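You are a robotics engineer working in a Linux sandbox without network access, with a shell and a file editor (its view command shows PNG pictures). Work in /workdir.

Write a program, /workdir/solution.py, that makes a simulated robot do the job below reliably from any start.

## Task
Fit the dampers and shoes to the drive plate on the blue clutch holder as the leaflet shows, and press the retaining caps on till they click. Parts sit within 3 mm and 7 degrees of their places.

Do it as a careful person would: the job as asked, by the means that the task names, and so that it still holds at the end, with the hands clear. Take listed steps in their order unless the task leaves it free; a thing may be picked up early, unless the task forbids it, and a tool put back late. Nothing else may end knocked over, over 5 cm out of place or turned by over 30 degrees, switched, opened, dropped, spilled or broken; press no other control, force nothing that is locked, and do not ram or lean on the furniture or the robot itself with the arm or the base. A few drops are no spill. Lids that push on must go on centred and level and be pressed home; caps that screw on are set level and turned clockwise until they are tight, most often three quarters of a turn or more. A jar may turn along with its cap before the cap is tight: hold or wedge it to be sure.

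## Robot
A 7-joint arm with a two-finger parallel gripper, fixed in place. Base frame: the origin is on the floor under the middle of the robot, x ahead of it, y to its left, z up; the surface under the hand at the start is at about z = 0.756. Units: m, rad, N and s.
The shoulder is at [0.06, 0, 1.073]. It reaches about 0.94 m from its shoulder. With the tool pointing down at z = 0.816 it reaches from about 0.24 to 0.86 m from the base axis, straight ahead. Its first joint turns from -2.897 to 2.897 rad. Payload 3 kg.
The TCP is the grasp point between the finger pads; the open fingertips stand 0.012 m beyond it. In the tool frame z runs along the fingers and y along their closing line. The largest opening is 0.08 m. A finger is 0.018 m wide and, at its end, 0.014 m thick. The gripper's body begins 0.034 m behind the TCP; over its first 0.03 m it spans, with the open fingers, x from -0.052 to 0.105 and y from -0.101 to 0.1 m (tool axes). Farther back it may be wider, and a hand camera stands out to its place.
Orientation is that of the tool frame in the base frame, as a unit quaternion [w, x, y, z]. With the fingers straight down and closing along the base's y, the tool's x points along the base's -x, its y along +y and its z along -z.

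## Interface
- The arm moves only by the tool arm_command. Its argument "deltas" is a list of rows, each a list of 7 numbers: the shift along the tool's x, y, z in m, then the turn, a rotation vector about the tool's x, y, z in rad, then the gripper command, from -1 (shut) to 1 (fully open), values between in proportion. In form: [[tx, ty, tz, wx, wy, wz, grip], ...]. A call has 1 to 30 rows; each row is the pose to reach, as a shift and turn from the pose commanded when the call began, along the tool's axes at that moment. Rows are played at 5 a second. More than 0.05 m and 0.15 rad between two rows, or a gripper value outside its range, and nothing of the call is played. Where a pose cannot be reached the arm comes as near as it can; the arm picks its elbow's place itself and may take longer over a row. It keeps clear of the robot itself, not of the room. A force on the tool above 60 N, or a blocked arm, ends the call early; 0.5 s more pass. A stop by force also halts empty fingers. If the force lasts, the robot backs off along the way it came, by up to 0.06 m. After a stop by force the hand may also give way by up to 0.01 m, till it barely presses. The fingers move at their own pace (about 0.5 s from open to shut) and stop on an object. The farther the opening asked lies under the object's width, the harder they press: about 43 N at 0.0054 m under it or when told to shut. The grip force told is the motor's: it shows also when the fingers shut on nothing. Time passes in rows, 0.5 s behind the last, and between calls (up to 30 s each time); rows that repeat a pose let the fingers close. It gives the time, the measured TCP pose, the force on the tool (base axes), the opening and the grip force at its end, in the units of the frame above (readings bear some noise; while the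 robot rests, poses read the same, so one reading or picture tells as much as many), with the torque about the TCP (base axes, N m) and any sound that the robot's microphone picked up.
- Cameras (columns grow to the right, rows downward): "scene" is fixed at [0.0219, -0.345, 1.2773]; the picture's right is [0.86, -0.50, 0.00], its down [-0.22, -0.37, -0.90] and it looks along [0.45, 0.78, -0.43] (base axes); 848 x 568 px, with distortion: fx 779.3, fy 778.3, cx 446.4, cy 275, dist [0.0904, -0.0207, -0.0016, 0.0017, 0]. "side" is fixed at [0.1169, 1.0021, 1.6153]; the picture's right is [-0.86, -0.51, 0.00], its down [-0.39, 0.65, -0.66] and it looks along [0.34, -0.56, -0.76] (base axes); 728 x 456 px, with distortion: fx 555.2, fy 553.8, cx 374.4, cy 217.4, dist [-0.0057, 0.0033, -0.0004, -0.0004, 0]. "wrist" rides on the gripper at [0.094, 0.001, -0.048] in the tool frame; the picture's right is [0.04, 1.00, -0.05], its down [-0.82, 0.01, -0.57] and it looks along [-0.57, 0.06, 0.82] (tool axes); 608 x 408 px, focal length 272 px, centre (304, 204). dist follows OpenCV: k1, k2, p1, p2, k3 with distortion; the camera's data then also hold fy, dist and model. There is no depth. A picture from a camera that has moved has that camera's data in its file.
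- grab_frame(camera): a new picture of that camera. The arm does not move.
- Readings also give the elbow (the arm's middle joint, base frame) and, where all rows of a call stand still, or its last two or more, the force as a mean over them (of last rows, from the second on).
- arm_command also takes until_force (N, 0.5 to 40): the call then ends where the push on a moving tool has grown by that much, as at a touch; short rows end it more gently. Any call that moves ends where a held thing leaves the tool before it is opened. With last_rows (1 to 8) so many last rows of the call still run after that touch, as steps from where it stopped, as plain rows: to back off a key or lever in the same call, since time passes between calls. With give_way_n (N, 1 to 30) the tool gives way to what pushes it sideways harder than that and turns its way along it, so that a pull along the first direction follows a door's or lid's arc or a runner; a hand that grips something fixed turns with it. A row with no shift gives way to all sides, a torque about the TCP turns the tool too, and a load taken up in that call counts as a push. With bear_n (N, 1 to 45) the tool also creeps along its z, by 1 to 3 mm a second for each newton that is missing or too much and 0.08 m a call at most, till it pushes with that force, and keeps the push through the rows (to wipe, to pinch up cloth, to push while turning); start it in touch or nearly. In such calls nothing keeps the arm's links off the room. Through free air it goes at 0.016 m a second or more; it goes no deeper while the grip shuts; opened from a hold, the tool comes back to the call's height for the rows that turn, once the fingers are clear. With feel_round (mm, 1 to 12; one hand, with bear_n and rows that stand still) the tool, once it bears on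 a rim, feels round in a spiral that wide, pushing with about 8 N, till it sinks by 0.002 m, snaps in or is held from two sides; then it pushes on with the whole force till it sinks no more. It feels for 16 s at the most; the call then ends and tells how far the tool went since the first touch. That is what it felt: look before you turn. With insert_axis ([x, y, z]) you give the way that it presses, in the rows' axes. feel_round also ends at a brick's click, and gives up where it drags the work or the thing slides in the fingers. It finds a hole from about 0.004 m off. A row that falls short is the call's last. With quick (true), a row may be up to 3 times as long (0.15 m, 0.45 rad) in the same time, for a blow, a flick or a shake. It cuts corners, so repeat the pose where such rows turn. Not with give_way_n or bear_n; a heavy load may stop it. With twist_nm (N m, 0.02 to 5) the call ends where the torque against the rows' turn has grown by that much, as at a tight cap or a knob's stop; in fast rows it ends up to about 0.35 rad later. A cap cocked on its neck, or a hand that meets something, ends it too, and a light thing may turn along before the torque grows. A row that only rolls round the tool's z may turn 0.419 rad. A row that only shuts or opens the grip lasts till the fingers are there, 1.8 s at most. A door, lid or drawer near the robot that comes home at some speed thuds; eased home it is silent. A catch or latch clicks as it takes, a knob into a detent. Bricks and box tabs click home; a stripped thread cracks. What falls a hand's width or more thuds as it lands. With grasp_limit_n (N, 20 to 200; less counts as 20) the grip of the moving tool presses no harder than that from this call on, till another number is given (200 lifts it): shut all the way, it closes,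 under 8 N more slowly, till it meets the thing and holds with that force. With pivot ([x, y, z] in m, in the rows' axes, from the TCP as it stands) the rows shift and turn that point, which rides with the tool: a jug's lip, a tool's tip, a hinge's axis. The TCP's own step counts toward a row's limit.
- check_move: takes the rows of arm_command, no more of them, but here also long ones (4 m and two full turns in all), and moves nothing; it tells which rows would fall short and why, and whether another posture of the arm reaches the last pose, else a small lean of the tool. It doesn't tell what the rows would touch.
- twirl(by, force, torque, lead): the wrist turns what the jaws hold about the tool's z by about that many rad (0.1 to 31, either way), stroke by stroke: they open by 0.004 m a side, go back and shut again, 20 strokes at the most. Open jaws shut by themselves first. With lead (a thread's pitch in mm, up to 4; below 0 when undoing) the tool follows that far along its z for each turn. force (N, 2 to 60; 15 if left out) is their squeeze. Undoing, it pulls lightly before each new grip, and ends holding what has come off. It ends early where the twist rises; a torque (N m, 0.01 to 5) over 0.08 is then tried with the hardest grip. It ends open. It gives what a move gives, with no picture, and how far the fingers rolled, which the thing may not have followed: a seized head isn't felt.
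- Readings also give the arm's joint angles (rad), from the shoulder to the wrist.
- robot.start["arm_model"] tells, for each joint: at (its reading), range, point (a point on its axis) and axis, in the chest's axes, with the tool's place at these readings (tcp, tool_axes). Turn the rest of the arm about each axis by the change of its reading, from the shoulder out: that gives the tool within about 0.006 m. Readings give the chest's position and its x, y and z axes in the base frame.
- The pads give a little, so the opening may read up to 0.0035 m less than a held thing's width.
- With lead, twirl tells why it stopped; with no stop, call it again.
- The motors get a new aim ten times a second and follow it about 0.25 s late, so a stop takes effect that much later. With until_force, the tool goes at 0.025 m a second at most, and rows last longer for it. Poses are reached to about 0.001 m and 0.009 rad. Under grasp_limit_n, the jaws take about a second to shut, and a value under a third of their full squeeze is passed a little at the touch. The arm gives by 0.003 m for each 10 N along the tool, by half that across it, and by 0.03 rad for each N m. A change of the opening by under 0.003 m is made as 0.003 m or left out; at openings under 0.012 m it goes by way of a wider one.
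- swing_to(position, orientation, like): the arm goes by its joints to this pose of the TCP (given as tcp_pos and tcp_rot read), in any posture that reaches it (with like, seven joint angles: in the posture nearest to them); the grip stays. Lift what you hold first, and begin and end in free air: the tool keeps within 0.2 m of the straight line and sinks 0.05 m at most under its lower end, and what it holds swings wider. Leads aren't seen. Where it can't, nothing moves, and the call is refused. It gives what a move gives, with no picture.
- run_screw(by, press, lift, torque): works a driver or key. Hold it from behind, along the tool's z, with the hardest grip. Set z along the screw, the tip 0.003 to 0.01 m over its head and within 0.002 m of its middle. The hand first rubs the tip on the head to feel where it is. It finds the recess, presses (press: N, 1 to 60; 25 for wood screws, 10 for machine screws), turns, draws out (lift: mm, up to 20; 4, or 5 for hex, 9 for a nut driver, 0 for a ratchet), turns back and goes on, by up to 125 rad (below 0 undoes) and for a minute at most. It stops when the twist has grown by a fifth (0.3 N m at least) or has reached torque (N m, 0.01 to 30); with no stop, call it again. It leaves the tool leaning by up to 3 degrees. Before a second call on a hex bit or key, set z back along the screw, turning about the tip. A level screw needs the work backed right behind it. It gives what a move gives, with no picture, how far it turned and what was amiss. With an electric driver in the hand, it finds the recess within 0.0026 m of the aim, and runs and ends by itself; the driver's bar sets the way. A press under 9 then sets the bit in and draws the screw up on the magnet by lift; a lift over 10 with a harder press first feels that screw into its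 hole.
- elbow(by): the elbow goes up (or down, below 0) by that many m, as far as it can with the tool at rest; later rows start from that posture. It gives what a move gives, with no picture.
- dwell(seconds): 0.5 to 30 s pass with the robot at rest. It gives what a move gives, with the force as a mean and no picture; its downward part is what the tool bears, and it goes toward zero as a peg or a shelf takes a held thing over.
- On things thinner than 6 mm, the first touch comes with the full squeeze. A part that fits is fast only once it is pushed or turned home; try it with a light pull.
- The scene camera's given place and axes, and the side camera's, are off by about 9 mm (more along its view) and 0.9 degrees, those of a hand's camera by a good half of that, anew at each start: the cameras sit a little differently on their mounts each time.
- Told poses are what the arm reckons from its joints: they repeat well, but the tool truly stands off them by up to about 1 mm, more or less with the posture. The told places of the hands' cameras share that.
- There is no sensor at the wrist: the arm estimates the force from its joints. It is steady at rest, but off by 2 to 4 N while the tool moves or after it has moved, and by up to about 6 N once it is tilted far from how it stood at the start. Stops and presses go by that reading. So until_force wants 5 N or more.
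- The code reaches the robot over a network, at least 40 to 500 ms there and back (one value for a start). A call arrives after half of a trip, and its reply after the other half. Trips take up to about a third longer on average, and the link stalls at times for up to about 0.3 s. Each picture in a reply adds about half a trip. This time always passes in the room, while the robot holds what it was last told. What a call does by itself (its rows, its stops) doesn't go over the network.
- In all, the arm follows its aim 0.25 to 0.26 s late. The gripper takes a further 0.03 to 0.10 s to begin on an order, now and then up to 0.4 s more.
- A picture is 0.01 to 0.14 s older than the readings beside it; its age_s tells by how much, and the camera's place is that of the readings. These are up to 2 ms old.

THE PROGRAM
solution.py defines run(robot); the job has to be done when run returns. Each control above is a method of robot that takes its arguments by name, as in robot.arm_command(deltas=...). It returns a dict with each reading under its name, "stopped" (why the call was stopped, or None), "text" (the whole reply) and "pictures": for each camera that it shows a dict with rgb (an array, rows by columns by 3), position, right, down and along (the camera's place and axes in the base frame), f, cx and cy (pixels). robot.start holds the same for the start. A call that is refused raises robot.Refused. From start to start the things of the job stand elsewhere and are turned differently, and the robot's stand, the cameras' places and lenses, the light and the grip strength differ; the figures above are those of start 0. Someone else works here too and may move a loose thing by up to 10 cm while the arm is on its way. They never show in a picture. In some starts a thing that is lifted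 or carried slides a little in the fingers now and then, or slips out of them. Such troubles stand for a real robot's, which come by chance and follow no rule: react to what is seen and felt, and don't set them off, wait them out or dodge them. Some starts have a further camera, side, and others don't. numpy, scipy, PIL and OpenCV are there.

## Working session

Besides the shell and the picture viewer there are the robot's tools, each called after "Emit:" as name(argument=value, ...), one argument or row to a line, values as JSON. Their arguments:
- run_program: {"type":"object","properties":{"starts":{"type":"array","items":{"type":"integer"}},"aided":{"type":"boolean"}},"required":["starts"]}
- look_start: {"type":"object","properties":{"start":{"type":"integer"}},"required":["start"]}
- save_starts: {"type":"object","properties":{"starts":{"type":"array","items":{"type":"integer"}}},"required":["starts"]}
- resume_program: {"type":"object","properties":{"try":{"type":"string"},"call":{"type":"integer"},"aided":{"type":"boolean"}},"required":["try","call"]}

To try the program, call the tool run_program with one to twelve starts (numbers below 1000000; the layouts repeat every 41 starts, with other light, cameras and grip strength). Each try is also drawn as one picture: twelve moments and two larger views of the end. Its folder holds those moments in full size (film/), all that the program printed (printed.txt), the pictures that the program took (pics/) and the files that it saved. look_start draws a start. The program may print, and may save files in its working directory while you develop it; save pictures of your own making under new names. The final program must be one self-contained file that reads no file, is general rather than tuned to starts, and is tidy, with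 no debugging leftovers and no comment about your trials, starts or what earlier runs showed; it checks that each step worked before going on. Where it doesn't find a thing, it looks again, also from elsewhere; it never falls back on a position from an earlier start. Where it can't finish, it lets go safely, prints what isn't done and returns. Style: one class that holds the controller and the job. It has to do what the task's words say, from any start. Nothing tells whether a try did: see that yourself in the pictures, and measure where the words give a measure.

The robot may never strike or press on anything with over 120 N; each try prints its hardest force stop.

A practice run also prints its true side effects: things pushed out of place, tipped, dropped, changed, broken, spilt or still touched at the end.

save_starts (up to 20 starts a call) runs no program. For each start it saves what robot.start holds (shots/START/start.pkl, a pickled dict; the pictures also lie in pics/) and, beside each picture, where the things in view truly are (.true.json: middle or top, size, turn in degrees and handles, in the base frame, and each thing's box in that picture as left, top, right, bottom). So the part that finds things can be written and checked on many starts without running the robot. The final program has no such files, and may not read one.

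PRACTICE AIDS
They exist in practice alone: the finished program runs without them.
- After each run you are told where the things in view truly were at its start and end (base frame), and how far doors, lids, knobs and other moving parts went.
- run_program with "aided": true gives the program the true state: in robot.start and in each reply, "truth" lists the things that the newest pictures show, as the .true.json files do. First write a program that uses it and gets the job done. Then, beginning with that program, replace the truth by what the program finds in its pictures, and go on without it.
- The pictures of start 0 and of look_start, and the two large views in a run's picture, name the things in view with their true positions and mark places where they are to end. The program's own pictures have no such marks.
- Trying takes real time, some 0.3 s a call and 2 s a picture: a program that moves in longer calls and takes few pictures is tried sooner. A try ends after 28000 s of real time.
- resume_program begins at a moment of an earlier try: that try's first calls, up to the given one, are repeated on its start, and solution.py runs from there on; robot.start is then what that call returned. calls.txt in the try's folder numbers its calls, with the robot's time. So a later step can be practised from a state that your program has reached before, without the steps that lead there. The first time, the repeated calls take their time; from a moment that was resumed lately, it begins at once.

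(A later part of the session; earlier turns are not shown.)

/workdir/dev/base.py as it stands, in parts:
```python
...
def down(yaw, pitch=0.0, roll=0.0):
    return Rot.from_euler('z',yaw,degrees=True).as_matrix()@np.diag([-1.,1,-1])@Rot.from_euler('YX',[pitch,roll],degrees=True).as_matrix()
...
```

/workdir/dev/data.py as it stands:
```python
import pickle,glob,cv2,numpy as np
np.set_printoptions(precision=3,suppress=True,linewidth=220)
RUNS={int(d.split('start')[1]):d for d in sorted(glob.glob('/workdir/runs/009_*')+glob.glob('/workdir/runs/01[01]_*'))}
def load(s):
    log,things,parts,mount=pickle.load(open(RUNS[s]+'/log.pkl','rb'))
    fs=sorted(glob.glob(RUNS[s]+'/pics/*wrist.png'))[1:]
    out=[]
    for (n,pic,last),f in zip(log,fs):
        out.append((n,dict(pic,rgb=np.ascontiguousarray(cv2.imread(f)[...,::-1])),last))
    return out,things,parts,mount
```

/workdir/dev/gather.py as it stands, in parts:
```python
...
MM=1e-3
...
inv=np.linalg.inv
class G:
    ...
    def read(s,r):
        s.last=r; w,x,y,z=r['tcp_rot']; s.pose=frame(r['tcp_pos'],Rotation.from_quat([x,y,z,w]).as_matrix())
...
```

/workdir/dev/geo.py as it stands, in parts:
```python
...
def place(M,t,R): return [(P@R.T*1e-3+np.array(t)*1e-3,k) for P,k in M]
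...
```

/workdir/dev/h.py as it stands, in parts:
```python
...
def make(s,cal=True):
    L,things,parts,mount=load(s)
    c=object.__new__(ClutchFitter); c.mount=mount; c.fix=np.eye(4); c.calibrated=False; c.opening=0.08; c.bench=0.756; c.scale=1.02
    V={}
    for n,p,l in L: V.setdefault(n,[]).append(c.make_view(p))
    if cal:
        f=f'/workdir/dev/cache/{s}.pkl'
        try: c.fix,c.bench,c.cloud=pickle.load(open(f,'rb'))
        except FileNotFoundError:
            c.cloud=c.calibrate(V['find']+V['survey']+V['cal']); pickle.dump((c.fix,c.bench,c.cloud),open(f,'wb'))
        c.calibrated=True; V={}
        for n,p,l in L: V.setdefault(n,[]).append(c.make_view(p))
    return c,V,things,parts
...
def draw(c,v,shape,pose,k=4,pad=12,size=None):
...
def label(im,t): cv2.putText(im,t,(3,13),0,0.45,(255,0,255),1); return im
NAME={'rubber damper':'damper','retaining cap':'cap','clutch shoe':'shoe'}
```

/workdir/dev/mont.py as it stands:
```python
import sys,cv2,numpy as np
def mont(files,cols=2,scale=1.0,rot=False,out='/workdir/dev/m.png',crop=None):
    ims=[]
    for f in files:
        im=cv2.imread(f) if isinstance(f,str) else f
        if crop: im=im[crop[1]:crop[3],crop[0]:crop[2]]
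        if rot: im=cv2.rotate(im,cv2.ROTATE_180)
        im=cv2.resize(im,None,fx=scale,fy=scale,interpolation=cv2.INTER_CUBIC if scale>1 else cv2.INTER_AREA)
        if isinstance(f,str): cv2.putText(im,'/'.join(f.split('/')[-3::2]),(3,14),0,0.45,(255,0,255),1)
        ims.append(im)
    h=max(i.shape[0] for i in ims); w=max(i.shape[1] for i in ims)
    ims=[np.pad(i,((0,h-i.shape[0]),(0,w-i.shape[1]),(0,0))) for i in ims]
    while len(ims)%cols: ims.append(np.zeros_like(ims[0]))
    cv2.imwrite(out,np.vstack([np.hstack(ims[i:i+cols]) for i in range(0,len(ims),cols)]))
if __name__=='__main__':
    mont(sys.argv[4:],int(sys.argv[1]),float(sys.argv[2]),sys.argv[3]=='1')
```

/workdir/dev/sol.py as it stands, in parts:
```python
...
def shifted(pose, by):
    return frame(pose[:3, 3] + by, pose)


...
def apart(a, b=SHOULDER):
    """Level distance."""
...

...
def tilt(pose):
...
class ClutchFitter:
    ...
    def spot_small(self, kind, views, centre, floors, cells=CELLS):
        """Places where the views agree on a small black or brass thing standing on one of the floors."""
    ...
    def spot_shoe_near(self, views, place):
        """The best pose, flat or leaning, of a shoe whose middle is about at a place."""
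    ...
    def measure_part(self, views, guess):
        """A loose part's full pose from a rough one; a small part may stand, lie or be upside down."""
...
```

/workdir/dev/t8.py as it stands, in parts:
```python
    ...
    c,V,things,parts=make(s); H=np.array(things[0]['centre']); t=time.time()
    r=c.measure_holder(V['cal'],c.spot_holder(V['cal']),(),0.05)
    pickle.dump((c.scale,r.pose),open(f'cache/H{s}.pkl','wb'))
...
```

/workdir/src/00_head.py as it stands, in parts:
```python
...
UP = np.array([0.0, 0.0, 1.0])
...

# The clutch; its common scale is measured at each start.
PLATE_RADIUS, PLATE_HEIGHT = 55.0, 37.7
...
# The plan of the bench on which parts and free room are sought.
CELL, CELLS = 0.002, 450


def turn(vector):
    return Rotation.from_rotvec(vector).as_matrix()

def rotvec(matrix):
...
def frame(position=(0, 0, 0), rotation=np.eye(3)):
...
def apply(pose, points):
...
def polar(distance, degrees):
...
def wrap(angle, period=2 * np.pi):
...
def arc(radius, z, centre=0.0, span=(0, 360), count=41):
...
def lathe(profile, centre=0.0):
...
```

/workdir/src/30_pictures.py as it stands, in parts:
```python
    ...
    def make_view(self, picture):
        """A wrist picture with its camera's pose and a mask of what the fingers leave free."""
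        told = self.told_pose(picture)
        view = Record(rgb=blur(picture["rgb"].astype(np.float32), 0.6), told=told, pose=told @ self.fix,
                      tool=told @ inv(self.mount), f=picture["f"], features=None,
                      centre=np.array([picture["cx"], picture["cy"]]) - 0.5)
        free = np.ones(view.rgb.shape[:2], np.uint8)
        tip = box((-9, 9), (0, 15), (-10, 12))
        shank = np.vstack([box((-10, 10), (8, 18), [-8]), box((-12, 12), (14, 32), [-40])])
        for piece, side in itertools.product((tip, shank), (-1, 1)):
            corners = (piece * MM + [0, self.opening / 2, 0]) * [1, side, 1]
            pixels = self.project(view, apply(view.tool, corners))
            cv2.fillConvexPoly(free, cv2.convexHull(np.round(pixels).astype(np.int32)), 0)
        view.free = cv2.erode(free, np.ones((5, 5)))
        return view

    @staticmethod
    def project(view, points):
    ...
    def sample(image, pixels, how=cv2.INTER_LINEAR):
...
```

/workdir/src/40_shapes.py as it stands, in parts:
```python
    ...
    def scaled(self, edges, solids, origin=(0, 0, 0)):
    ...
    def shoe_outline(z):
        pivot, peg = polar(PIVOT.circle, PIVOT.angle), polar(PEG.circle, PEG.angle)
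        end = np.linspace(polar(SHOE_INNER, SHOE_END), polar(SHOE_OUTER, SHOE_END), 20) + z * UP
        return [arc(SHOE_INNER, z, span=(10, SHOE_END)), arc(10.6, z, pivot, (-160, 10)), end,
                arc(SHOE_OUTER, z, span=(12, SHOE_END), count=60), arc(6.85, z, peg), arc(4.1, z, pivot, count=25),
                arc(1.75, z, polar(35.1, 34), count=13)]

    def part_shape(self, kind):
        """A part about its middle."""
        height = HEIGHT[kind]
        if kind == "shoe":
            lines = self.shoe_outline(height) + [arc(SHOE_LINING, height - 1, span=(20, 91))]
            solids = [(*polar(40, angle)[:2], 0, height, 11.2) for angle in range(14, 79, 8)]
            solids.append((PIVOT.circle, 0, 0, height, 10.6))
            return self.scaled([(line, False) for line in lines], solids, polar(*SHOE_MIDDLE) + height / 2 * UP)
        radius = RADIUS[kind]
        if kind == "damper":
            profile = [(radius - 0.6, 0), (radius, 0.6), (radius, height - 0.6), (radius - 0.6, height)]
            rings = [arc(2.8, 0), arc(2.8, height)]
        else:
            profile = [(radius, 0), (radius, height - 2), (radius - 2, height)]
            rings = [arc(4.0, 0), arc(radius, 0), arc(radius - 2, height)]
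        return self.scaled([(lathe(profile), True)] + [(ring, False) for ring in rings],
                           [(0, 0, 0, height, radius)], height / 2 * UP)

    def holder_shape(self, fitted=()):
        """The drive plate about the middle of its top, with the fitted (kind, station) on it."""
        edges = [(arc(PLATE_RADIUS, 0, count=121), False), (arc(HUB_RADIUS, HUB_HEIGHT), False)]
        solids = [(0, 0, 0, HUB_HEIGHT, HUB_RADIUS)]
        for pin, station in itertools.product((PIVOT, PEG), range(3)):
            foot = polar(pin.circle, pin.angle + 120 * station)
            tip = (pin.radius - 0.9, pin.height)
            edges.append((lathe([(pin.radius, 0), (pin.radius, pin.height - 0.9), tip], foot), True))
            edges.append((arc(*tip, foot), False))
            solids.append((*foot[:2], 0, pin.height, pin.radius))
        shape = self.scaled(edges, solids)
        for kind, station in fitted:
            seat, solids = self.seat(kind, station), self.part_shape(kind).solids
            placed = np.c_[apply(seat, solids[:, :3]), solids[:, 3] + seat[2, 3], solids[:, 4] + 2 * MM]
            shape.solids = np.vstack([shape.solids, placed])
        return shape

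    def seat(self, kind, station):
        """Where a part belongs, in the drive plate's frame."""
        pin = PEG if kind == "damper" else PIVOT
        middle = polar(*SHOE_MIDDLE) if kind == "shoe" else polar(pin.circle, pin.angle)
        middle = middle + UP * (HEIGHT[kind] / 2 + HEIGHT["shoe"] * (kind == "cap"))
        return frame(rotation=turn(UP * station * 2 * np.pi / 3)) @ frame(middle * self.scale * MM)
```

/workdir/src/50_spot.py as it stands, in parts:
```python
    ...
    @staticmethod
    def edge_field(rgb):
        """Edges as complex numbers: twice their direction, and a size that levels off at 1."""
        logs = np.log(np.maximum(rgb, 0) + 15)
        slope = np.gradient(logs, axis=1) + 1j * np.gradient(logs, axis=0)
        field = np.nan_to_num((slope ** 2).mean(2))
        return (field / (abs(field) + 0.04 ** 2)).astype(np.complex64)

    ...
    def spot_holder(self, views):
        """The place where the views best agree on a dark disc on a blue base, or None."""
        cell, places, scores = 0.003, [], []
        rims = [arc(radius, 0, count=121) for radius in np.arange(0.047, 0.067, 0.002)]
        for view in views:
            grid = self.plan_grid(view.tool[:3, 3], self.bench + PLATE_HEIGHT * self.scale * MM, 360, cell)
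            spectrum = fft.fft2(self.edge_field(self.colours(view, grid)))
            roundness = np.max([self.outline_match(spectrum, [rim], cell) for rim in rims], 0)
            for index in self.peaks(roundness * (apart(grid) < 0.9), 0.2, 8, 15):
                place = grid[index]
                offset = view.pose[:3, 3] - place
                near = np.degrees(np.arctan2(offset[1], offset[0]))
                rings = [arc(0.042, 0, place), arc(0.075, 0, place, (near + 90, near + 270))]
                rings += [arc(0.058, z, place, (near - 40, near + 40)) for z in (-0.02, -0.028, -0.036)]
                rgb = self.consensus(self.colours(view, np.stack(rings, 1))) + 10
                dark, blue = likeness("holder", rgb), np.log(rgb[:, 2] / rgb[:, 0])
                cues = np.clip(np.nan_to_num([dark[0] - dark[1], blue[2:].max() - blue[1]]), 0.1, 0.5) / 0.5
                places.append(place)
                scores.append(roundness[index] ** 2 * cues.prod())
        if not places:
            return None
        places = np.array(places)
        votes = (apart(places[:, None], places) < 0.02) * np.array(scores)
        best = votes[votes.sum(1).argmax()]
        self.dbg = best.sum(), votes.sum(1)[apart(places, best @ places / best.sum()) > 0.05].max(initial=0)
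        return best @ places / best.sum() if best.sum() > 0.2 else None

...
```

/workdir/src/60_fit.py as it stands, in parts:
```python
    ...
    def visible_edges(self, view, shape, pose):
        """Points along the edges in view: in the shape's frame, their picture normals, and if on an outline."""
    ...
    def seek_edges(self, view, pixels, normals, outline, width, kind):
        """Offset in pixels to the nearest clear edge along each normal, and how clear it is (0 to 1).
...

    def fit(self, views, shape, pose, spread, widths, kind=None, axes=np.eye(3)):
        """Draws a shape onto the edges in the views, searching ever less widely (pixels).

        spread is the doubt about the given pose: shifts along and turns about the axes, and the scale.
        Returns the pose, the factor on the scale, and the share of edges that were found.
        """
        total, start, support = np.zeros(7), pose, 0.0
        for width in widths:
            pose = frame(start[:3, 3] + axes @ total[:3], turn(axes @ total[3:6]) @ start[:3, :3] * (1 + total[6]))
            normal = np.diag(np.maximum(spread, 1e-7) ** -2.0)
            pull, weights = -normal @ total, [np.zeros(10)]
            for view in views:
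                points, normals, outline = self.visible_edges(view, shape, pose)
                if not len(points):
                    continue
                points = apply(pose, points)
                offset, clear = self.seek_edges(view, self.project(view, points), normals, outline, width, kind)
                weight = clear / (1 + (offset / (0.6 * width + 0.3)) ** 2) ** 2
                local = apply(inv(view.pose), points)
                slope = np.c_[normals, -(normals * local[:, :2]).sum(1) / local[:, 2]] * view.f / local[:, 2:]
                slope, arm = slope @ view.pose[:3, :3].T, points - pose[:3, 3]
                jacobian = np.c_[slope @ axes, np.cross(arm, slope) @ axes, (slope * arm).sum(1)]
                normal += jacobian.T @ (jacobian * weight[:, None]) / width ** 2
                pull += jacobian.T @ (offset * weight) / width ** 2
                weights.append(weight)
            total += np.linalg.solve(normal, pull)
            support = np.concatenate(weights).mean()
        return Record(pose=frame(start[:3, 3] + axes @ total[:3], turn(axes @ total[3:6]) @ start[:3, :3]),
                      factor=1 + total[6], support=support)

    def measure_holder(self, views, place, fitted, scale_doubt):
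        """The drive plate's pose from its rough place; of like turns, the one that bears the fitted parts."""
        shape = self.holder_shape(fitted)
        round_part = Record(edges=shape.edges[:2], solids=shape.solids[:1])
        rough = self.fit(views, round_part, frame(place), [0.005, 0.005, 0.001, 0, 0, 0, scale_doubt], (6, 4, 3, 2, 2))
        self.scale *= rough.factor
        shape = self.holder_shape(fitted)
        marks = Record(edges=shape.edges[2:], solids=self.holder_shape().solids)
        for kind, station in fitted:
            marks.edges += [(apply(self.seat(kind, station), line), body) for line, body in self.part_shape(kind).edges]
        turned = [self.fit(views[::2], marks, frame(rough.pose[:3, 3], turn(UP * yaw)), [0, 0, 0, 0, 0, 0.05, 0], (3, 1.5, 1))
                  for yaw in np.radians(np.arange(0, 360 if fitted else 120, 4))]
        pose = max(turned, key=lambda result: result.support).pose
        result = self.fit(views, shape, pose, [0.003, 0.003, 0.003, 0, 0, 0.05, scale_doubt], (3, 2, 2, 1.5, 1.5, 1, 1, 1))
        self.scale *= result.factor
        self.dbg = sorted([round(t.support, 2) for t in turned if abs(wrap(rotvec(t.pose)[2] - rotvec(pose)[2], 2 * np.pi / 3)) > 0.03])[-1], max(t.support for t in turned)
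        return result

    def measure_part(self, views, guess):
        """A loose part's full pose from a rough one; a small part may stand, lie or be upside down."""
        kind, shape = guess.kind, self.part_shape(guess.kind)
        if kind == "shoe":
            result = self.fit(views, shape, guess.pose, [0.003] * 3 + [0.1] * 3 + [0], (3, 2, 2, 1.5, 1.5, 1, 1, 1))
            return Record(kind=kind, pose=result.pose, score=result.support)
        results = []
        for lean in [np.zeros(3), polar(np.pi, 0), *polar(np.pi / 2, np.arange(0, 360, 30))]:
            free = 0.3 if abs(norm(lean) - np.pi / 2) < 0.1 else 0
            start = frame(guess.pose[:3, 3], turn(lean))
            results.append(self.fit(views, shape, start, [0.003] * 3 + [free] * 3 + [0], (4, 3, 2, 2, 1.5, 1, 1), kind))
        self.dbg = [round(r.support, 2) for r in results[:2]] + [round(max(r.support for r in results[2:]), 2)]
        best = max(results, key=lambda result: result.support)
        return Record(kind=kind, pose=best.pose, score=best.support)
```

```bash
cd /workdir && python - <<'E'
p='src/00_head.py'; s=open(p).read()
a=s.index('# The clutch;'); b=s.index('BOARD =')
s=s[:a]+'''# The clutch; its common scale is measured at each start. Tops count from the bench.
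PLATE = Record(radius=56.4, top=38.0)
HUB = Record(radius=12.1, top=64.0)
PIVOT = Record(circle=43.0, angle=0.0, radius=4.05, top=60.9, chamfer=0.8)
PEG = Record(circle=40.0, angle=72.0, radius=2.8, top=49.6, chamfer=0.3)
HEIGHT = {"damper": 13.0, "shoe": 15.0, "cap": 11.0}
RADIUS = {"damper": 6.5, "cap": 7.5}
SHOE = Record(inner=29.4, outer=52.4, lining=55.0, end=94.0, boss=10.9, middle=(37.0, 42.0))
'''+s[b:]
open(p,'w').write(s)
for p in ['src/40_shapes.py','src/50_spot.py']:
    s=open(p).read()
    for k in 'INNER OUTER LINING END MIDDLE'.split(): s=s.replace('SHOE_'+k,'SHOE.'+k.lower())
    s=s.replace('PLATE_HEIGHT','PLATE.top')
    open(p,'w').write(s)
p='src/40_shapes.py'; s=open(p).read()
a=s.index('    def holder_shape'); b=s.index('        shape = self.scaled(edges, solids)')
s=s[:a]+'''    def holder_shape(self, fitted=()):
        """The holder about the middle of its foot, as far as the fitted (kind, station) leave it in view."""
        edges = [(arc(PLATE.radius, PLATE.top - 0.7, count=121), False), (arc(HUB.radius, HUB.top - 1), False)]
        solids = [(0, 0, 0, HUB.top - 1, HUB.radius)]
        for pin, station in itertools.product((PIVOT, PEG), range(3)):
            foot = polar(pin.circle, pin.angle + 120 * station)
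            profile = [(pin.radius, PLATE.top), (pin.radius, pin.top - pin.chamfer), (pin.radius - pin.chamfer, pin.top)]
            edges.append((lathe(profile, foot), True))
            solids.append((*foot[:2], 0, pin.top, pin.radius))
'''+s[b:]
s=s.replace('UP * (HEIGHT[kind] / 2 + HEIGHT','UP * (PLATE.top + HEIGHT[kind] / 2 + HEIGHT').replace("in the drive plate's frame","in the holder's frame")
s=s.replace("arc(10.6, z","arc(SHOE.boss, z").replace("arc(6.85,","arc(7.0,").replace("arc(4.1,","arc(4.2,").replace("arc(1.75, z, polar(35.1, 34)","arc(1.8, z, polar(36, 34)").replace("polar(40, angle)[:2], 0, height, 11.2","polar(41, angle)[:2], 0, height, 11.5").replace("height, 10.6))","height, SHOE.boss))").replace("2.8,","2.9,")
open(p,'w').write(s)
p='src/60_fit.py'; s=open(p).read()
a=s.index('    def measure_holder'); b=s.index('    def measure_part')
s=s[:a]+'''    def measure_holder(self, views, place, fitted, scale_known):
        """The holder's pose from its rough place; of like turns, the one that bears the fitted parts."""
        shape, foot = self.holder_shape(), [*place[:2], self.bench]
        rims, doubt = Record(edges=shape.edges[:2], solids=shape.solids[:1]), 0 if scale_known else 0.02
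        rough = [self.fit(views, rims, frame(foot), [0.003, 0.003, 0.0003, 0, 0, 0, doubt], (4, 2, 1.5, 1), factor=factor)
                 for factor in ([1] if scale_known else np.arange(0.88, 1.13, 0.02) / self.scale)]
        rough = max(rough, key=lambda result: result.score)
        self.scale *= rough.factor
        marks = self.holder_shape()
        del marks.edges[:2]
        for kind, station in fitted:
            marks.edges += [(apply(self.seat(kind, station), line), body) for line, body in self.part_shape(kind).edges]
        turned = [self.fit(views[::2], marks, frame(rough.pose[:3, 3], turn(UP * yaw)), [0, 0, 0, 0, 0, 0.05, 0], (3, 1.5, 1))
                  for yaw in np.radians(np.arange(0, 360 if fitted else 120, 4))]
        pose = max(turned, key=lambda result: result.score).pose
        result = self.fit(views, self.holder_shape(fitted), pose, [0.003, 0.003, 0.001, 0, 0, 0.05, doubt], FINE)
        self.scale *= result.factor
        self.dbg = sorted([round(t.score, 2) for t in turned if abs(wrap(rotvec(t.pose)[2] - rotvec(pose)[2], 2 * np.pi / 3)) > 0.1])[-1], max(t.score for t in turned)
        return result

'''+s[b:]
s=s.replace("(3, 2, 2, 1.5, 1.5, 1, 1, 1)","FINE").replace(".support",".score")
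a=s.index('    def fit('); b=s.index('    def measure_holder')
s=s[:a]+'''    def agreement(self, views, shape, pose):
        """How well the pictures' edges run along the shape's: about 0 by chance, 1 at best."""
        values = [np.zeros(10)]
        for view in views:
            points, normals, _ = self.visible_edges(view, shape, pose)
            if len(points):
                field = self.sample(view.edges, self.project(view, apply(pose, points))[None])[0]
                values.append((field @ [1, 1j] * (normals @ [1, -1j]) ** 2).real)
        return np.concatenate(values).mean()

    def fit(self, views, shape, start, spread, widths, kind=None, axes=np.eye(3), factor=1.0):
        """Draws a shape onto the edges in the views, searching ever less widely (pixels).

        spread is the doubt about the start: shifts along and turns about the axes, and the scale.
        """
        total, pose = np.zeros(7), start
        for width in widths:
            sized = frame(pose[:3, 3], pose * (factor + total[6]))
            normal = np.diag(np.maximum(spread, 1e-7) ** -2.0)
            pull = -normal @ total
            for view in views:
                points, normals, outline = self.visible_edges(view, shape, sized)
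                if not len(points):
                    continue
                points = apply(sized, points)
                offset, clear = self.seek_edges(view, self.project(view, points), normals, outline, width, kind)
                weight = clear / (1 + (offset / (0.6 * width + 0.3)) ** 2) ** 2 / width ** 2
                local = apply(inv(view.pose), points)
                slope = np.c_[normals, -(normals * local[:, :2]).sum(1) / local[:, 2]] * view.f / local[:, 2:]
                slope, arm = slope @ view.pose[:3, :3].T, points - pose[:3, 3]
                jacobian = np.c_[slope @ axes, np.cross(arm, slope) @ axes, (slope * arm).sum(1)]
                normal += jacobian.T @ (jacobian * weight[:, None])
                pull += jacobian.T @ (offset * weight)
            total += np.linalg.solve(normal, pull)
            pose = frame(start[:3, 3] + axes @ total[:3], turn(axes @ total[3:6]) @ start[:3, :3])
        factor += total[6]
        return Record(pose=pose, factor=factor, score=self.agreement(views, shape, frame(pose[:3, 3], pose * factor)))

'''+s[b:]
open(p,'w').write(s)
p='src/30_pictures.py'; s=open(p).read()
s=s.replace("        view.free = cv2.erode(free, np.ones((5, 5)))\n","        view.free = cv2.erode(free, np.ones((5, 5)))\n        edges = self.edge_field(view.rgb, 0.025)\n        view.edges = np.dstack([edges.real, edges.imag])\n")
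open(p,'w').write(s)
p='src/50_spot.py'; s=open(p).read()
s=s.replace("def edge_field(rgb):","def edge_field(rgb, faint=0.04):").replace("+ 0.04 ** 2","+ faint ** 2")
open(p,'w').write(s)
p='src/00_head.py'; s=open(p).read()
s=s.replace("CELL, CELLS = 0.002, 450\n","CELL, CELLS = 0.002, 450\n\n# Search widths, in pixels, for the rounds of a fit.\nFINE = (3, 2, 2, 1.5, 1.5, 1, 1, 1)\n")
open(p,'w').write(s)
E
sed -i 's/c.scale=1.02/c.scale=1.0/' dev/h.py; sed -i 's/(),0.05)/(),False)/; s/r.support/r.score/' dev/t8.py; cd dev; python t8.py
```

```text
0 sup 0.77 [0.06 0.62] e [-0.1 -0.1] h 0.1 yaw -29.5 s 0.984 115.9 2.5s | 0.78 0.82 0.80 /0.61
1 sup 0.74 [0.06 0.67] e [0.7 0.3] h 0.0 yaw -29.6 s 1.003 115.7 2.5s | 0.81 0.83 0.86 /0.45
2 sup 0.78 [0.08 0.69] e [-0.2  0.2] h 0.3 yaw -30.4 s 1.081 116.5 2.3s | 0.80 0.83 0.83 /0.50
4 sup 0.76 [0.06 0.64] e [ 0.6 -0.2] h -0.1 yaw -29.6 s 1.055 115.7 2.2s | 0.81 0.83 0.79 /0.55
5 sup 0.76 [0.06 0.65] e [-0.1 -0.3] h -0.0 yaw -30.2 s 1.053 115.9 2.4s | 0.81 0.78 0.80 /0.62
6 sup 0.75 [0.07 0.67] e [ 0.2 -1.1] h -0.2 yaw -30.5 s 0.973 116.2 2.2s | 0.77 0.82 0.72 /0.58
8 sup 0.79 [0.08 0.72] e [0.5 0.1] h -0.3 yaw -29.7 s 1.033 116.2 2.4s | 0.77 0.79 0.80 /0.61
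9 sup 0.78 [0.06 0.66] e [ 0.7 -0.5] h -0.4 yaw -29.7 s 0.947 116.1 2.1s | 0.74 0.77 0.77 /0.58
11 sup 0.76 [0.09 0.7 ] e [-0.1 -0.3] h 0.1 yaw -30.4 s 0.955 116.2 2.3s | 0.81 0.84 0.78 /0.55
12 sup 0.74 [0.1  0.66] e [-0.1 -0.1] h -0.1 yaw -30.4 s 0.953 115.4 2.2s | 0.77 0.79 0.72 /0.54
13 sup 0.73 [0.06 0.61] e [-0.9  0.7] h -0.1 yaw -30.3 s 1.049 116.4 2.3s | 0.77 0.82 0.78 /0.58
15 sup 0.78 [0.07 0.68] e [0.1 0.1] h 0.1 yaw -30.0 s 1.047 116.6 2.3s | 0.81 0.78 0.81 /0.55
19 sup 0.77 [0.06 0.65] e [ 0.2 -0.2] h 0.0 yaw -30.1 s 0.980 116.4 2.3s | 0.78 0.79 0.72 /0.62
20 sup 0.76 [0.06 0.66] e [-0.3 -0.5] h -0.2 yaw -29.8 s 0.987 116.5 2.3s | 0.82 0.80 0.78 /0.51
21 sup 0.74 [0.06 0.64] e [ 0.  -0.4] h -0.3 yaw -29.6 s 1.051 116.1 2.4s | 0.86 0.82 0.85 /0.52
22 sup 0.72 [0.06 0.62] e [-0.8  0.6] h -0.1 yaw -29.9 s 1.020 115.7 2.3s | 0.76 0.82 0.77 /0.73
23 sup 0.74 [0.06 0.61] e [-0.2  0.1] h -0.3 yaw -29.7 s 0.970 115.4 2.3s | 0.79 0.83 0.79 /0.65
27 sup 0.77 [0.07 0.71] e [-0.4 -0. ] h -0.2 yaw -29.9 s 1.043 116.1 2.3s | 0.77 0.80 0.82 /0.58
28 sup 0.79 [0.08 0.69] e [ 0. -0.] h -0.1 yaw -30.4 s 1.081 115.7 2.4s | 0.70 0.77 0.74 /0.62
29 sup 0.72 [0.07 0.66] e [-0.1 -0.9] h 0.3 yaw -30.4 s 1.036 115.8 2.2s | 0.73 0.83 0.72 /0.55
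30 sup 0.73 [0.06 0.6 ] e [-0.1  0.7] h -0.1 yaw -29.6 s 0.999 116.1 2.1s | 0.79 0.75 0.76 /0.57
31 sup 0.75 [0.09 0.66] e [0.7 0.4] h -0.3 yaw -30.6 s 0.946 116.3 2.2s | 0.74 0.77 0.76 /0.59
32 sup 0.77 [0.08 0.66] e [0.2 0.3] h -0.1 yaw -29.7 s 1.081 115.6 2.2s | 0.70 0.80 0.78 /0.46
34 sup 0.77 [0.06 0.64] e [-0.6 -0.6] h -0.2 yaw -30.0 s 0.942 115.7 2.2s | 0.80 0.78 0.69 /0.46
35 sup 0.75 [0.06 0.66] e [-1.4 -0.2] h 0.0 yaw -29.6 s 1.059 116.1 2.4s | 0.78 0.82 0.76 /0.51
36 sup 0.75 [0.1  0.62] e [ 0.1 -0.6] h -0.6 yaw -29.8 s 0.927 116.5 1.9s | 0.76 0.81 0.79 /0.62
39 sup 0.76 [0.08 0.66] e [-0.2 -0.5] h -0.1 yaw -30.0 s 0.983 116.0 2.0s | 0.85 0.78 0.78 /0.50
40 sup 0.77 [0.08 0.67] e [-0.1  0.4] h -0.0 yaw -29.8 s 0.954 116.3 2.0s | 0.81 0.79 0.77 /0.56
```

```bash
cd /workdir/dev && cat > t10.py <<'E'
from h import *
ims=[]; rng=np.random.default_rng(0); E={}
for s in (list(map(int,sys.argv[1:])) or sorted(RUNS)):
    c,V,things,parts=make(s); c.scale,H=pickle.load(open(f'cache/H{s}.pkl','rb'))
    for n,vs in V.items():
        if not n.startswith('part'): continue
        p=parts[int(n[4:])]; kind=NAME[p['name']]; P=np.array(p['centre']); G=P+rng.normal(size=3)*[.003,.003,.001]; t=time.time()
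        f=c.spot_shoe_near(vs,np.r_[G[:2],c.bench+.0125]) if kind=='shoe' else c.spot_small(kind,vs,G,c.bench+np.array([0,.005,.01]),50)
        f=[k for k in f if apart(k.pose[:3,3],P)<0.01]
        if not f: print(s,kind,'not spotted'); continue
        c.dbg=[0,0,0]; r=c.measure_part(vs,f[0]); e=(r.pose[:3,3]-P)*1e3; dt=np.degrees(tilt(r.pose))
        if kind=='damper': dt=min(dt,180-dt); p['tilt']=min(p['tilt'],180-p['tilt'])
        if kind=='shoe': e=r.pose[:3,:3].T@e
        E.setdefault(kind,[]).append(np.r_[e,r.score,time.time()-t])
        sc=sorted(c.dbg if kind=='cap' else c.dbg[1:])
        if p['tilt']>0 or abs(dt-p['tilt'])>3 or r.score<0.6 or (kind!='shoe' and sc[-1]-sc[-2]<0.06):
            print(s,kind,'tilt',p['tilt'],'%.0f'%dt,'e',e.round(1),'sc %.2f'%r.score,np.array(c.dbg))
            if kind!='shoe' or abs(dt-p['tilt'])>3: ims+=[label(draw(c,v,c.part_shape(kind),r.pose,size=180),f"{s} {p['tilt']} {dt:.0f}") for v in vs]
for k,e in E.items(): print(k,len(e),np.mean(e,0),np.std(e,0),np.min(e,0)[3])
mont(ims[:64],8)
E
python t10.py
```

```text
0 cap tilt 0 92 e [-1.2 -1.4 -2.1] sc 0.46 [0.16 0.19 0.46]
0 cap tilt 0 94 e [-1.3  0.7 -1.1] sc 0.57 [0.46 0.39 0.57]
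0 damper tilt 0 75 e [ 1.7  1.3 -3.2] sc 0.47 [0.23 0.23 0.47]
1 damper tilt 0 85 e [1.6 0.3 1.4] sc 0.34 [0.29 0.3  0.34]
1 cap tilt 0 113 e [  1.4   0.8 -10.3] sc 0.24 [0.16 0.23 0.24]
2 damper tilt 0 70 e [ 0.2  2.5 -4. ] sc 0.45 [0.22 0.22 0.45]
2 damper tilt 0 89 e [0.1 0.6 1.5] sc 0.43 [0.32 0.29 0.43]
4 damper tilt 0 81 e [ 0.3  0.2 -3.5] sc 0.42 [0.39 0.4  0.42]
4 cap tilt 0 180 e [ -0.1   0.2 -11.1] sc 0.31 [0.2  0.31 0.27]
5 damper tilt 0 78 e [-0.1  1.4 -2. ] sc 0.47 [0.28 0.28 0.47]
5 cap tilt 0 96 e [  3.    0.3 -10.1] sc 0.25 [0.11 0.24 0.25]
5 damper tilt 0 83 e [ 0.4 -0.6  1.2] sc 0.42 [0.31 0.3  0.42]
5 shoe tilt 17 11 e [ 2.8  4.3 -3.7] sc 0.45 [0 0 0]
6 damper tilt 0 85 e [ 0.8 -0.4  3.1] sc 0.31 [0.23 0.22 0.31]
6 cap tilt 0 96 e [ 0.3 -0.7 -4.7] sc 0.25 [0.2  0.23 0.25]
6 shoe tilt 12 12 e [ 1.7  2.1 -0.3] sc 0.78 [0 0 0]
8 damper tilt 0 90 e [ 4.1  0.9 -1.9] sc 0.30 [0.2 0.2 0.3]
8 cap tilt 0 180 e [  0.3   0.3 -11.9] sc 0.28 [0.13 0.28 0.21]
8 damper tilt 0 90 e [0.2 0.2 3.3] sc 0.32 [0.3  0.3  0.32]
9 cap tilt 0 97 e [ 1.5  0.2 -3.4] sc 0.47 [0.22 0.21 0.47]
9 damper tilt 0 0 e [ 1.3  2.5 -2.3] sc 0.59 [0.59 0.59 0.53]
9 cap tilt 180 91 e [ 1.7 -0.4  7.7] sc 0.27 [0.25 0.23 0.27]
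11 damper tilt 0 78 e [ 0.6  1.2 -1.9] sc 0.51 [0.3  0.33 0.51]
11 shoe tilt 15 14 e [2.6 2.7 0.2] sc 0.82 [0 0 0]
12 cap tilt 0 93 e [-1.1 -0.3 -1.5] sc 0.54 [0.19 0.17 0.54]
13 cap tilt 0 93 e [-0.6  0.9 -3.1] sc 0.53 [0.3  0.25 0.53]
15 damper tilt 0 78 e [ 0.3  1.8 -2.6] sc 0.47 [0.21 0.46 0.47]
15 cap tilt 0 98 e [ 0.3 -0.4 -2.9] sc 0.41 [0.13 0.13 0.41]
19 damper tilt 90 79 e [-1.2 -3.2  0.3] sc 0.43 [0.36 0.35 0.43]
19 cap tilt 0 79 e [ 0.1  2.  -6. ] sc 0.35 [0.16 0.27 0.35]
20 damper tilt 0 84 e [ 0.3 -0.4  1.6] sc 0.42 [0.29 0.29 0.42]
20 damper tilt 0 89 e [ 0.7  0.1 -0.4] sc 0.47 [0.16 0.2  0.47]
20 cap tilt 90 91 e [-0.5 -0.7  0.3] sc 0.79 [0.54 0.4  0.79]
20 cap tilt 0 74 e [-0.8 -0.4 -8.4] sc 0.35 [0.11 0.26 0.35]
21 damper tilt 0 82 e [2.7 1.9 3.1] sc 0.17 [0.16 0.16 0.17]
21 cap tilt 0 180 e [ 0.   0.8 -5.1] sc 0.59 [0.55 0.59 0.54]
21 cap tilt 180 0 e [-0.3  0.1  2.2] sc 0.76 [0.76 0.28 0.26]
21 shoe tilt 18 18 e [ 2.5  3.4 -0.7] sc 0.85 [0 0 0]
21 shoe tilt 12 12 e [3.1 2.4 0.3] sc 0.78 [0 0 0]
22 damper tilt 0 89 e [-0.2  2.1  2. ] sc 0.51 [0.35 0.36 0.51]
22 cap tilt 113 82 e [-0.3 -0.1  2.5] sc 0.62 [0.5  0.35 0.62]
23 damper tilt 0 0 e [0.3 0.2 4.4] sc 0.18 [0.18 0.17 0.17]
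23 cap tilt 0 0 e [0.5 0.1 0. ] sc 0.73 [0.73 0.68 0.54]
23 damper tilt 0 86 e [ 0.1  1.7 -2.3] sc 0.46 [0.11 0.11 0.46]
23 shoe tilt 13 13 e [ 2.7  2.4 -0.8] sc 0.76 [0 0 0]
27 cap tilt 0 85 e [ 0.9  1.1 -7.4] sc 0.29 [0.22 0.22 0.29]
27 damper tilt 0 85 e [1.3 2.4 0. ] sc 0.36 [0.23 0.23 0.36]
28 cap tilt 0 180 e [ -0.2  -0.4 -12.2] sc 0.28 [0.18 0.28 0.28]
28 shoe tilt 14 14 e [3.1 2.6 0. ] sc 0.73 [0 0 0]
29 damper tilt 90 84 e [-2.6  2.2 -1.8] sc 0.22 [0.06 0.06 0.22]
29 cap tilt 0 110 e [ 0.5 -0.4 -9.7] sc 0.36 [0.13 0.27 0.36]
29 damper tilt 0 73 e [  4.3   3.5 -12.6] sc 0.31 [0.16 0.17 0.31]
29 shoe tilt 23 22 e [ 2.9  2.2 -1.6] sc 0.83 [0 0 0]
30 damper tilt 0 82 e [-1.9  1.6 -4.9] sc 0.37 [0.18 0.17 0.37]
30 shoe tilt 11 11 e [ 2.5  2.4 -0.5] sc 0.83 [0 0 0]
31 cap not spotted
31 damper tilt 0 90 e [ 0.5 -0.3  3.5] sc 0.36 [0.28 0.28 0.36]
31 cap tilt 0 180 e [ 0.6  0.6 -1.5] sc 0.65 [0.51 0.65 0.56]
31 shoe tilt 24 24 e [2.3 2.  1.1] sc 0.80 [0 0 0]
31 shoe tilt 20 22 e [2.3 3.2 1. ] sc 0.80 [0 0 0]
32 cap tilt 180 0 e [-0.1  1.1  3.1] sc 0.81 [0.81 0.36 0.65]
32 damper tilt 0 88 e [0.4 0.6 3.4] sc 0.47 [0.36 0.36 0.47]
34 cap tilt 0 95 e [-1.4  0.  -0.8] sc 0.59 [0.11 0.24 0.59]
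34 cap tilt 180 0 e [-0.7 -0.4  1.9] sc 0.80 [0.8  0.4  0.67]
35 damper tilt 0 84 e [-3.1  3.4 -0.9] sc 0.29 [0.16 0.16 0.29]
35 cap tilt 0 180 e [ -1.3   0.8 -11.4] sc 0.26 [0.12 0.26 0.25]
35 damper tilt 90 89 e [0.4 0.2 6.2] sc 0.23 [0.09 0.1  0.23]
36 cap not spotted
36 cap tilt 0 0 e [ 0.4 -0.2 -0.2] sc 0.75 [0.75 0.7  0.61]
39 damper tilt 0 85 e [-1.3  0.8 -4. ] sc 0.39 [0.18 0.18 0.39]
39 shoe tilt 12 12 e [ 2.9  2.6 -0.5] sc 0.85 [0 0 0]
40 damper tilt 90 81 e [-0.5  3.1  0.2] sc 0.42 [0.11 0.11 0.42]
40 damper tilt 0 90 e [ 0.4  1.2 -4.9] sc 0.40 [0.35 0.35 0.4 ]
cap 46 [ 0.044  0.235 -2.376  0.602  0.293] [0.809 0.667 4.486 0.212 0.028] 0.239173367536484
damper 45 [ 0.352  0.82  -0.469  0.524  0.227] [1.305 1.27  3.053 0.226 0.02 ] 0.16931081039197068
shoe 46 [ 2.571  2.567 -0.062  0.784  0.183] [0.464 0.622 0.861 0.062 0.011] 0.4518911430942348
```

View /workdir/dev/m.png

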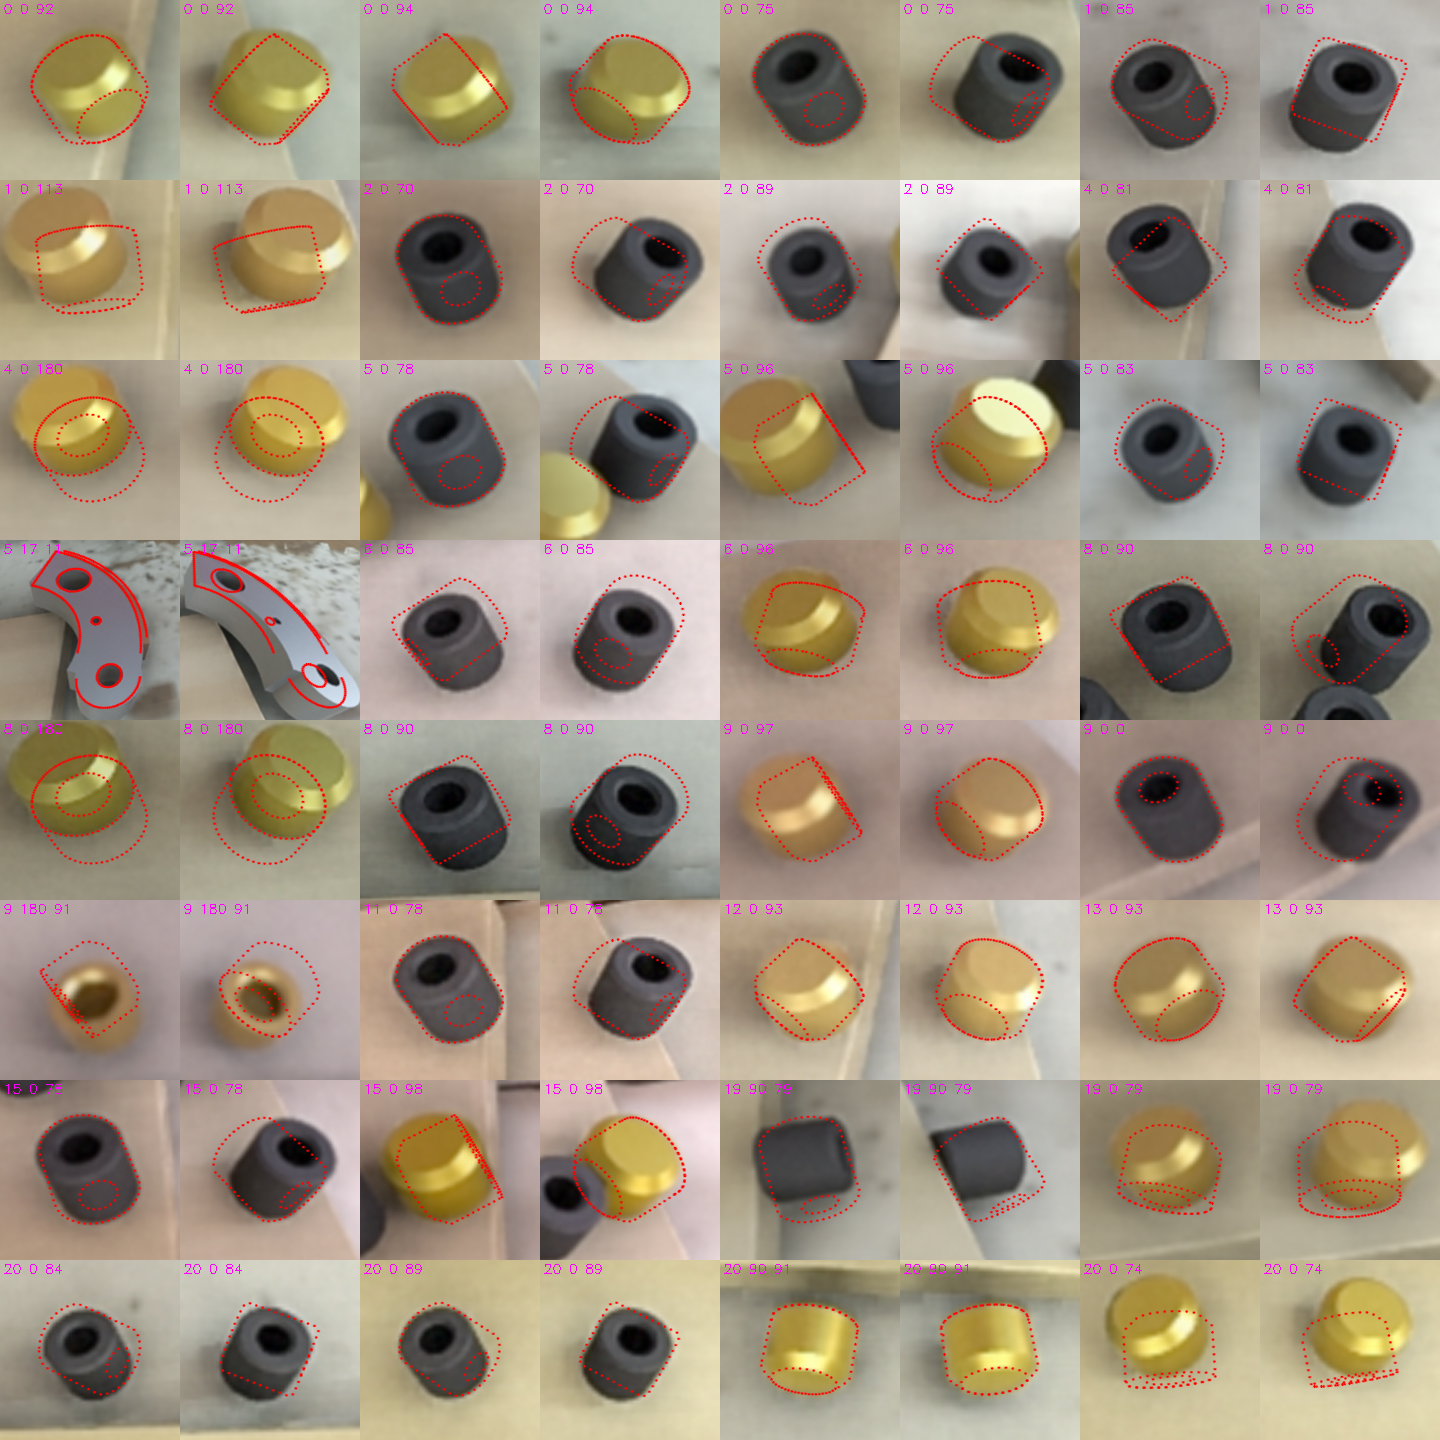

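```bash
cd /workdir && python - <<'E'
p='src/60_fit.py'; s=open(p).read()
a=s.index('    def agreement'); b=s.index('    def fit(')
s=s[:a]+'''    def agreement(self, views, shape, pose, shifts=np.zeros((1, 3))):
        """How well the pictures' edges run along the shape's, for each shift of it: 0 by chance, 1 at best."""
        total, count = np.zeros(len(shifts)), 10
        for view in views:
            points, normals, _ = self.visible_edges(view, shape, pose)
            if len(points):
                moved = self.project(view, pose[:3, 3] + shifts) - self.project(view, pose[:3, 3])
                field = self.sample(view.edges, self.project(view, apply(pose, points)) + moved[:, None])
                across = (normals @ [1, 1j]) ** 2
                total += field.reshape(len(shifts), -1) @ np.c_[across.real, across.imag].ravel().astype(np.float32)
                count += len(points)
        return total / count

    def slide(self, views, shape, pose, reach, axes=np.eye(3)):
        """The pose, shifted by whole mm up to reach along the axes, that agrees best with the views."""
        shifts = np.stack(np.meshgrid(*[np.arange(-r, r + 1) * MM for r in reach]), -1).reshape(-1, 3) @ axes.T
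        return shifted(pose, shifts[self.agreement(views, shape, pose, shifts).argmax()])

'''+s[b:]
s=s.replace("pose * factor)))","pose * factor))[0])")
a=s.index('    def measure_part')
s=s[:a]+'''    def measure_part(self, views, guess):
        """A loose part's full pose from a rough one; a small part may stand, lie or be upside down."""
        kind, shape = guess.kind, self.part_shape(guess.kind)
        if kind == "shoe":
            starts = [(turn(lean) @ guess.pose[:3, :3], 0.1) for lean in [0 * UP, *polar(0.1, np.arange(0, 360, 60))]]
        else:
            starts = [(np.eye(3), 0), (turn(polar(np.pi, 0)), 0)]
            starts += [(turn(lean), 0.3) for lean in polar(np.pi / 2, np.arange(0, 360 if kind == "cap" else 180, 15))]
        results = []
        for rotation, freedom in starts:
            start = self.slide(views, shape, frame(guess.pose[:3, 3], rotation), [3 if kind == "shoe" else 8] * 3)
            results.append(self.fit(views, shape, start, [0.003] * 3 + [freedom] * 3 + [0], FINE))
        self.dbg = [round(r.score, 2) for r in results[:2]] + [round(max(r.score for r in results[2:]), 2)]
        best = max(results, key=lambda result: result.score)
        return Record(kind=kind, pose=best.pose, score=best.score)
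'''
open(p,'w').write(s)
p='src/40_shapes.py'; s=open(p).read()
s=s.replace("rings = [arc(4.0, 0), arc(radius, 0), arc(radius - 2, height)]","rings = [arc(4.6, 0), arc(radius, 0), arc(radius, height - 2), arc(radius - 2, height)]")
open(p,'w').write(s)
p='dev/t10.py'; s=open(p).read()
s=s.replace("c.spot_small(kind,vs,G,c.bench+np.array([0,.005,.01]),50)","[Record(kind=kind,pose=frame(np.r_[G[:2],c.bench+.011]))]").replace("[.003,.003,.001]","[.002,.002,.001]")
open(p,'w').write(s)
E
cd dev; python t10.py | grep -v "shoe tilt"
```

```text
2 cap tilt 0 0 e [ 0.1  0.  -1.3] sc 0.73 [0.73 0.68 0.52]
2 cap tilt 0 0 e [-0.3 -0.2 -0.7] sc 0.80 [0.8  0.75 0.52]
4 cap tilt 0 0 e [0.1 0.4 0.5] sc 0.82 [0.82 0.77 0.58]
9 cap tilt 180 0 e [ 0.5 -0.1  1.8] sc 0.75 [0.75 0.72 0.5 ]
11 cap tilt 0 0 e [-0.3  0.5 -0.5] sc 0.75 [0.75 0.71 0.51]
13 cap tilt 0 0 e [-0.1  1.3  0.5] sc 0.76 [0.76 0.73 0.58]
19 damper tilt 90 87 e [ 0.3 -0.  -1.5] sc 0.66 [0.35 0.35 0.66]
20 cap tilt 90 90 e [-0.4 -0.7  0. ] sc 0.72 [0.52 0.5  0.72]
20 cap tilt 0 0 e [-0.3 -0.   0.2] sc 0.80 [0.8  0.75 0.56]
21 cap tilt 0 0 e [-0.1 -0.1 -0.9] sc 0.79 [0.79 0.75 0.53]
21 cap tilt 180 0 e [-0.3  0.1  2.2] sc 0.77 [0.77 0.76 0.57]
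22 cap tilt 0 0 e [-0.2  1.4  0.5] sc 0.74 [0.74 0.7  0.5 ]
22 cap tilt 113 90 e [-0.1  3.  -1.2] sc 0.57 [0.49 0.48 0.57]
23 cap tilt 0 0 e [ 0.5  0.1 -0. ] sc 0.74 [0.74 0.7  0.46]
29 damper tilt 90 89 e [ 0.1 -0.4 -2.2] sc 0.67 [0.24 0.24 0.67]
30 cap tilt 0 0 e [-0.3  0.9 -0.2] sc 0.79 [0.79 0.75 0.56]
31 cap tilt 0 95 e [ 8.2 -3.5 15. ] sc 0.16 [0.09 0.1  0.16]
31 cap tilt 0 0 e [0.6 0.5 1. ] sc 0.69 [0.69 0.65 0.47]
32 cap tilt 0 0 e [0.3 1.  1.2] sc 0.79 [0.79 0.74 0.52]
32 cap tilt 180 0 e [-0.1  1.1  3. ] sc 0.81 [0.81 0.78 0.56]
34 cap tilt 180 0 e [-0.5 -0.1  1.3] sc 0.81 [0.81 0.78 0.6 ]
35 damper tilt 90 90 e [-0.9  1.  -0.5] sc 0.84 [0.36 0.36 0.84]
36 cap tilt 0 0 e [ 0.2 -0.3 -1.4] sc 0.36 [0.36 0.33 0.34]
36 cap tilt 0 0 e [ 0.4 -0.2 -0.3] sc 0.75 [0.75 0.72 0.53]
39 cap tilt 0 0 e [-0.1 -0.   0.2] sc 0.77 [0.77 0.73 0.54]
40 damper tilt 90 89 e [ 0.4  0.4 -0.4] sc 0.78 [0.37 0.36 0.78]
40 cap tilt 0 0 e [ 0.1  0.7 -0.5] sc 0.80 [0.8  0.75 0.53]
cap 48 [0.153 0.087 0.27  0.753 1.138] [1.236 0.876 2.332 0.114 0.129] 0.15562204001606375
damper 45 [ 0.054  0.149 -0.552  0.862  0.381] [0.436 0.599 0.637 0.051 0.04 ] 0.6629787201577044
shoe 46 [ 2.596  2.514 -0.007  0.796  0.517] [0.479 0.56  0.673 0.036 0.052] 0.7046174209935187
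```

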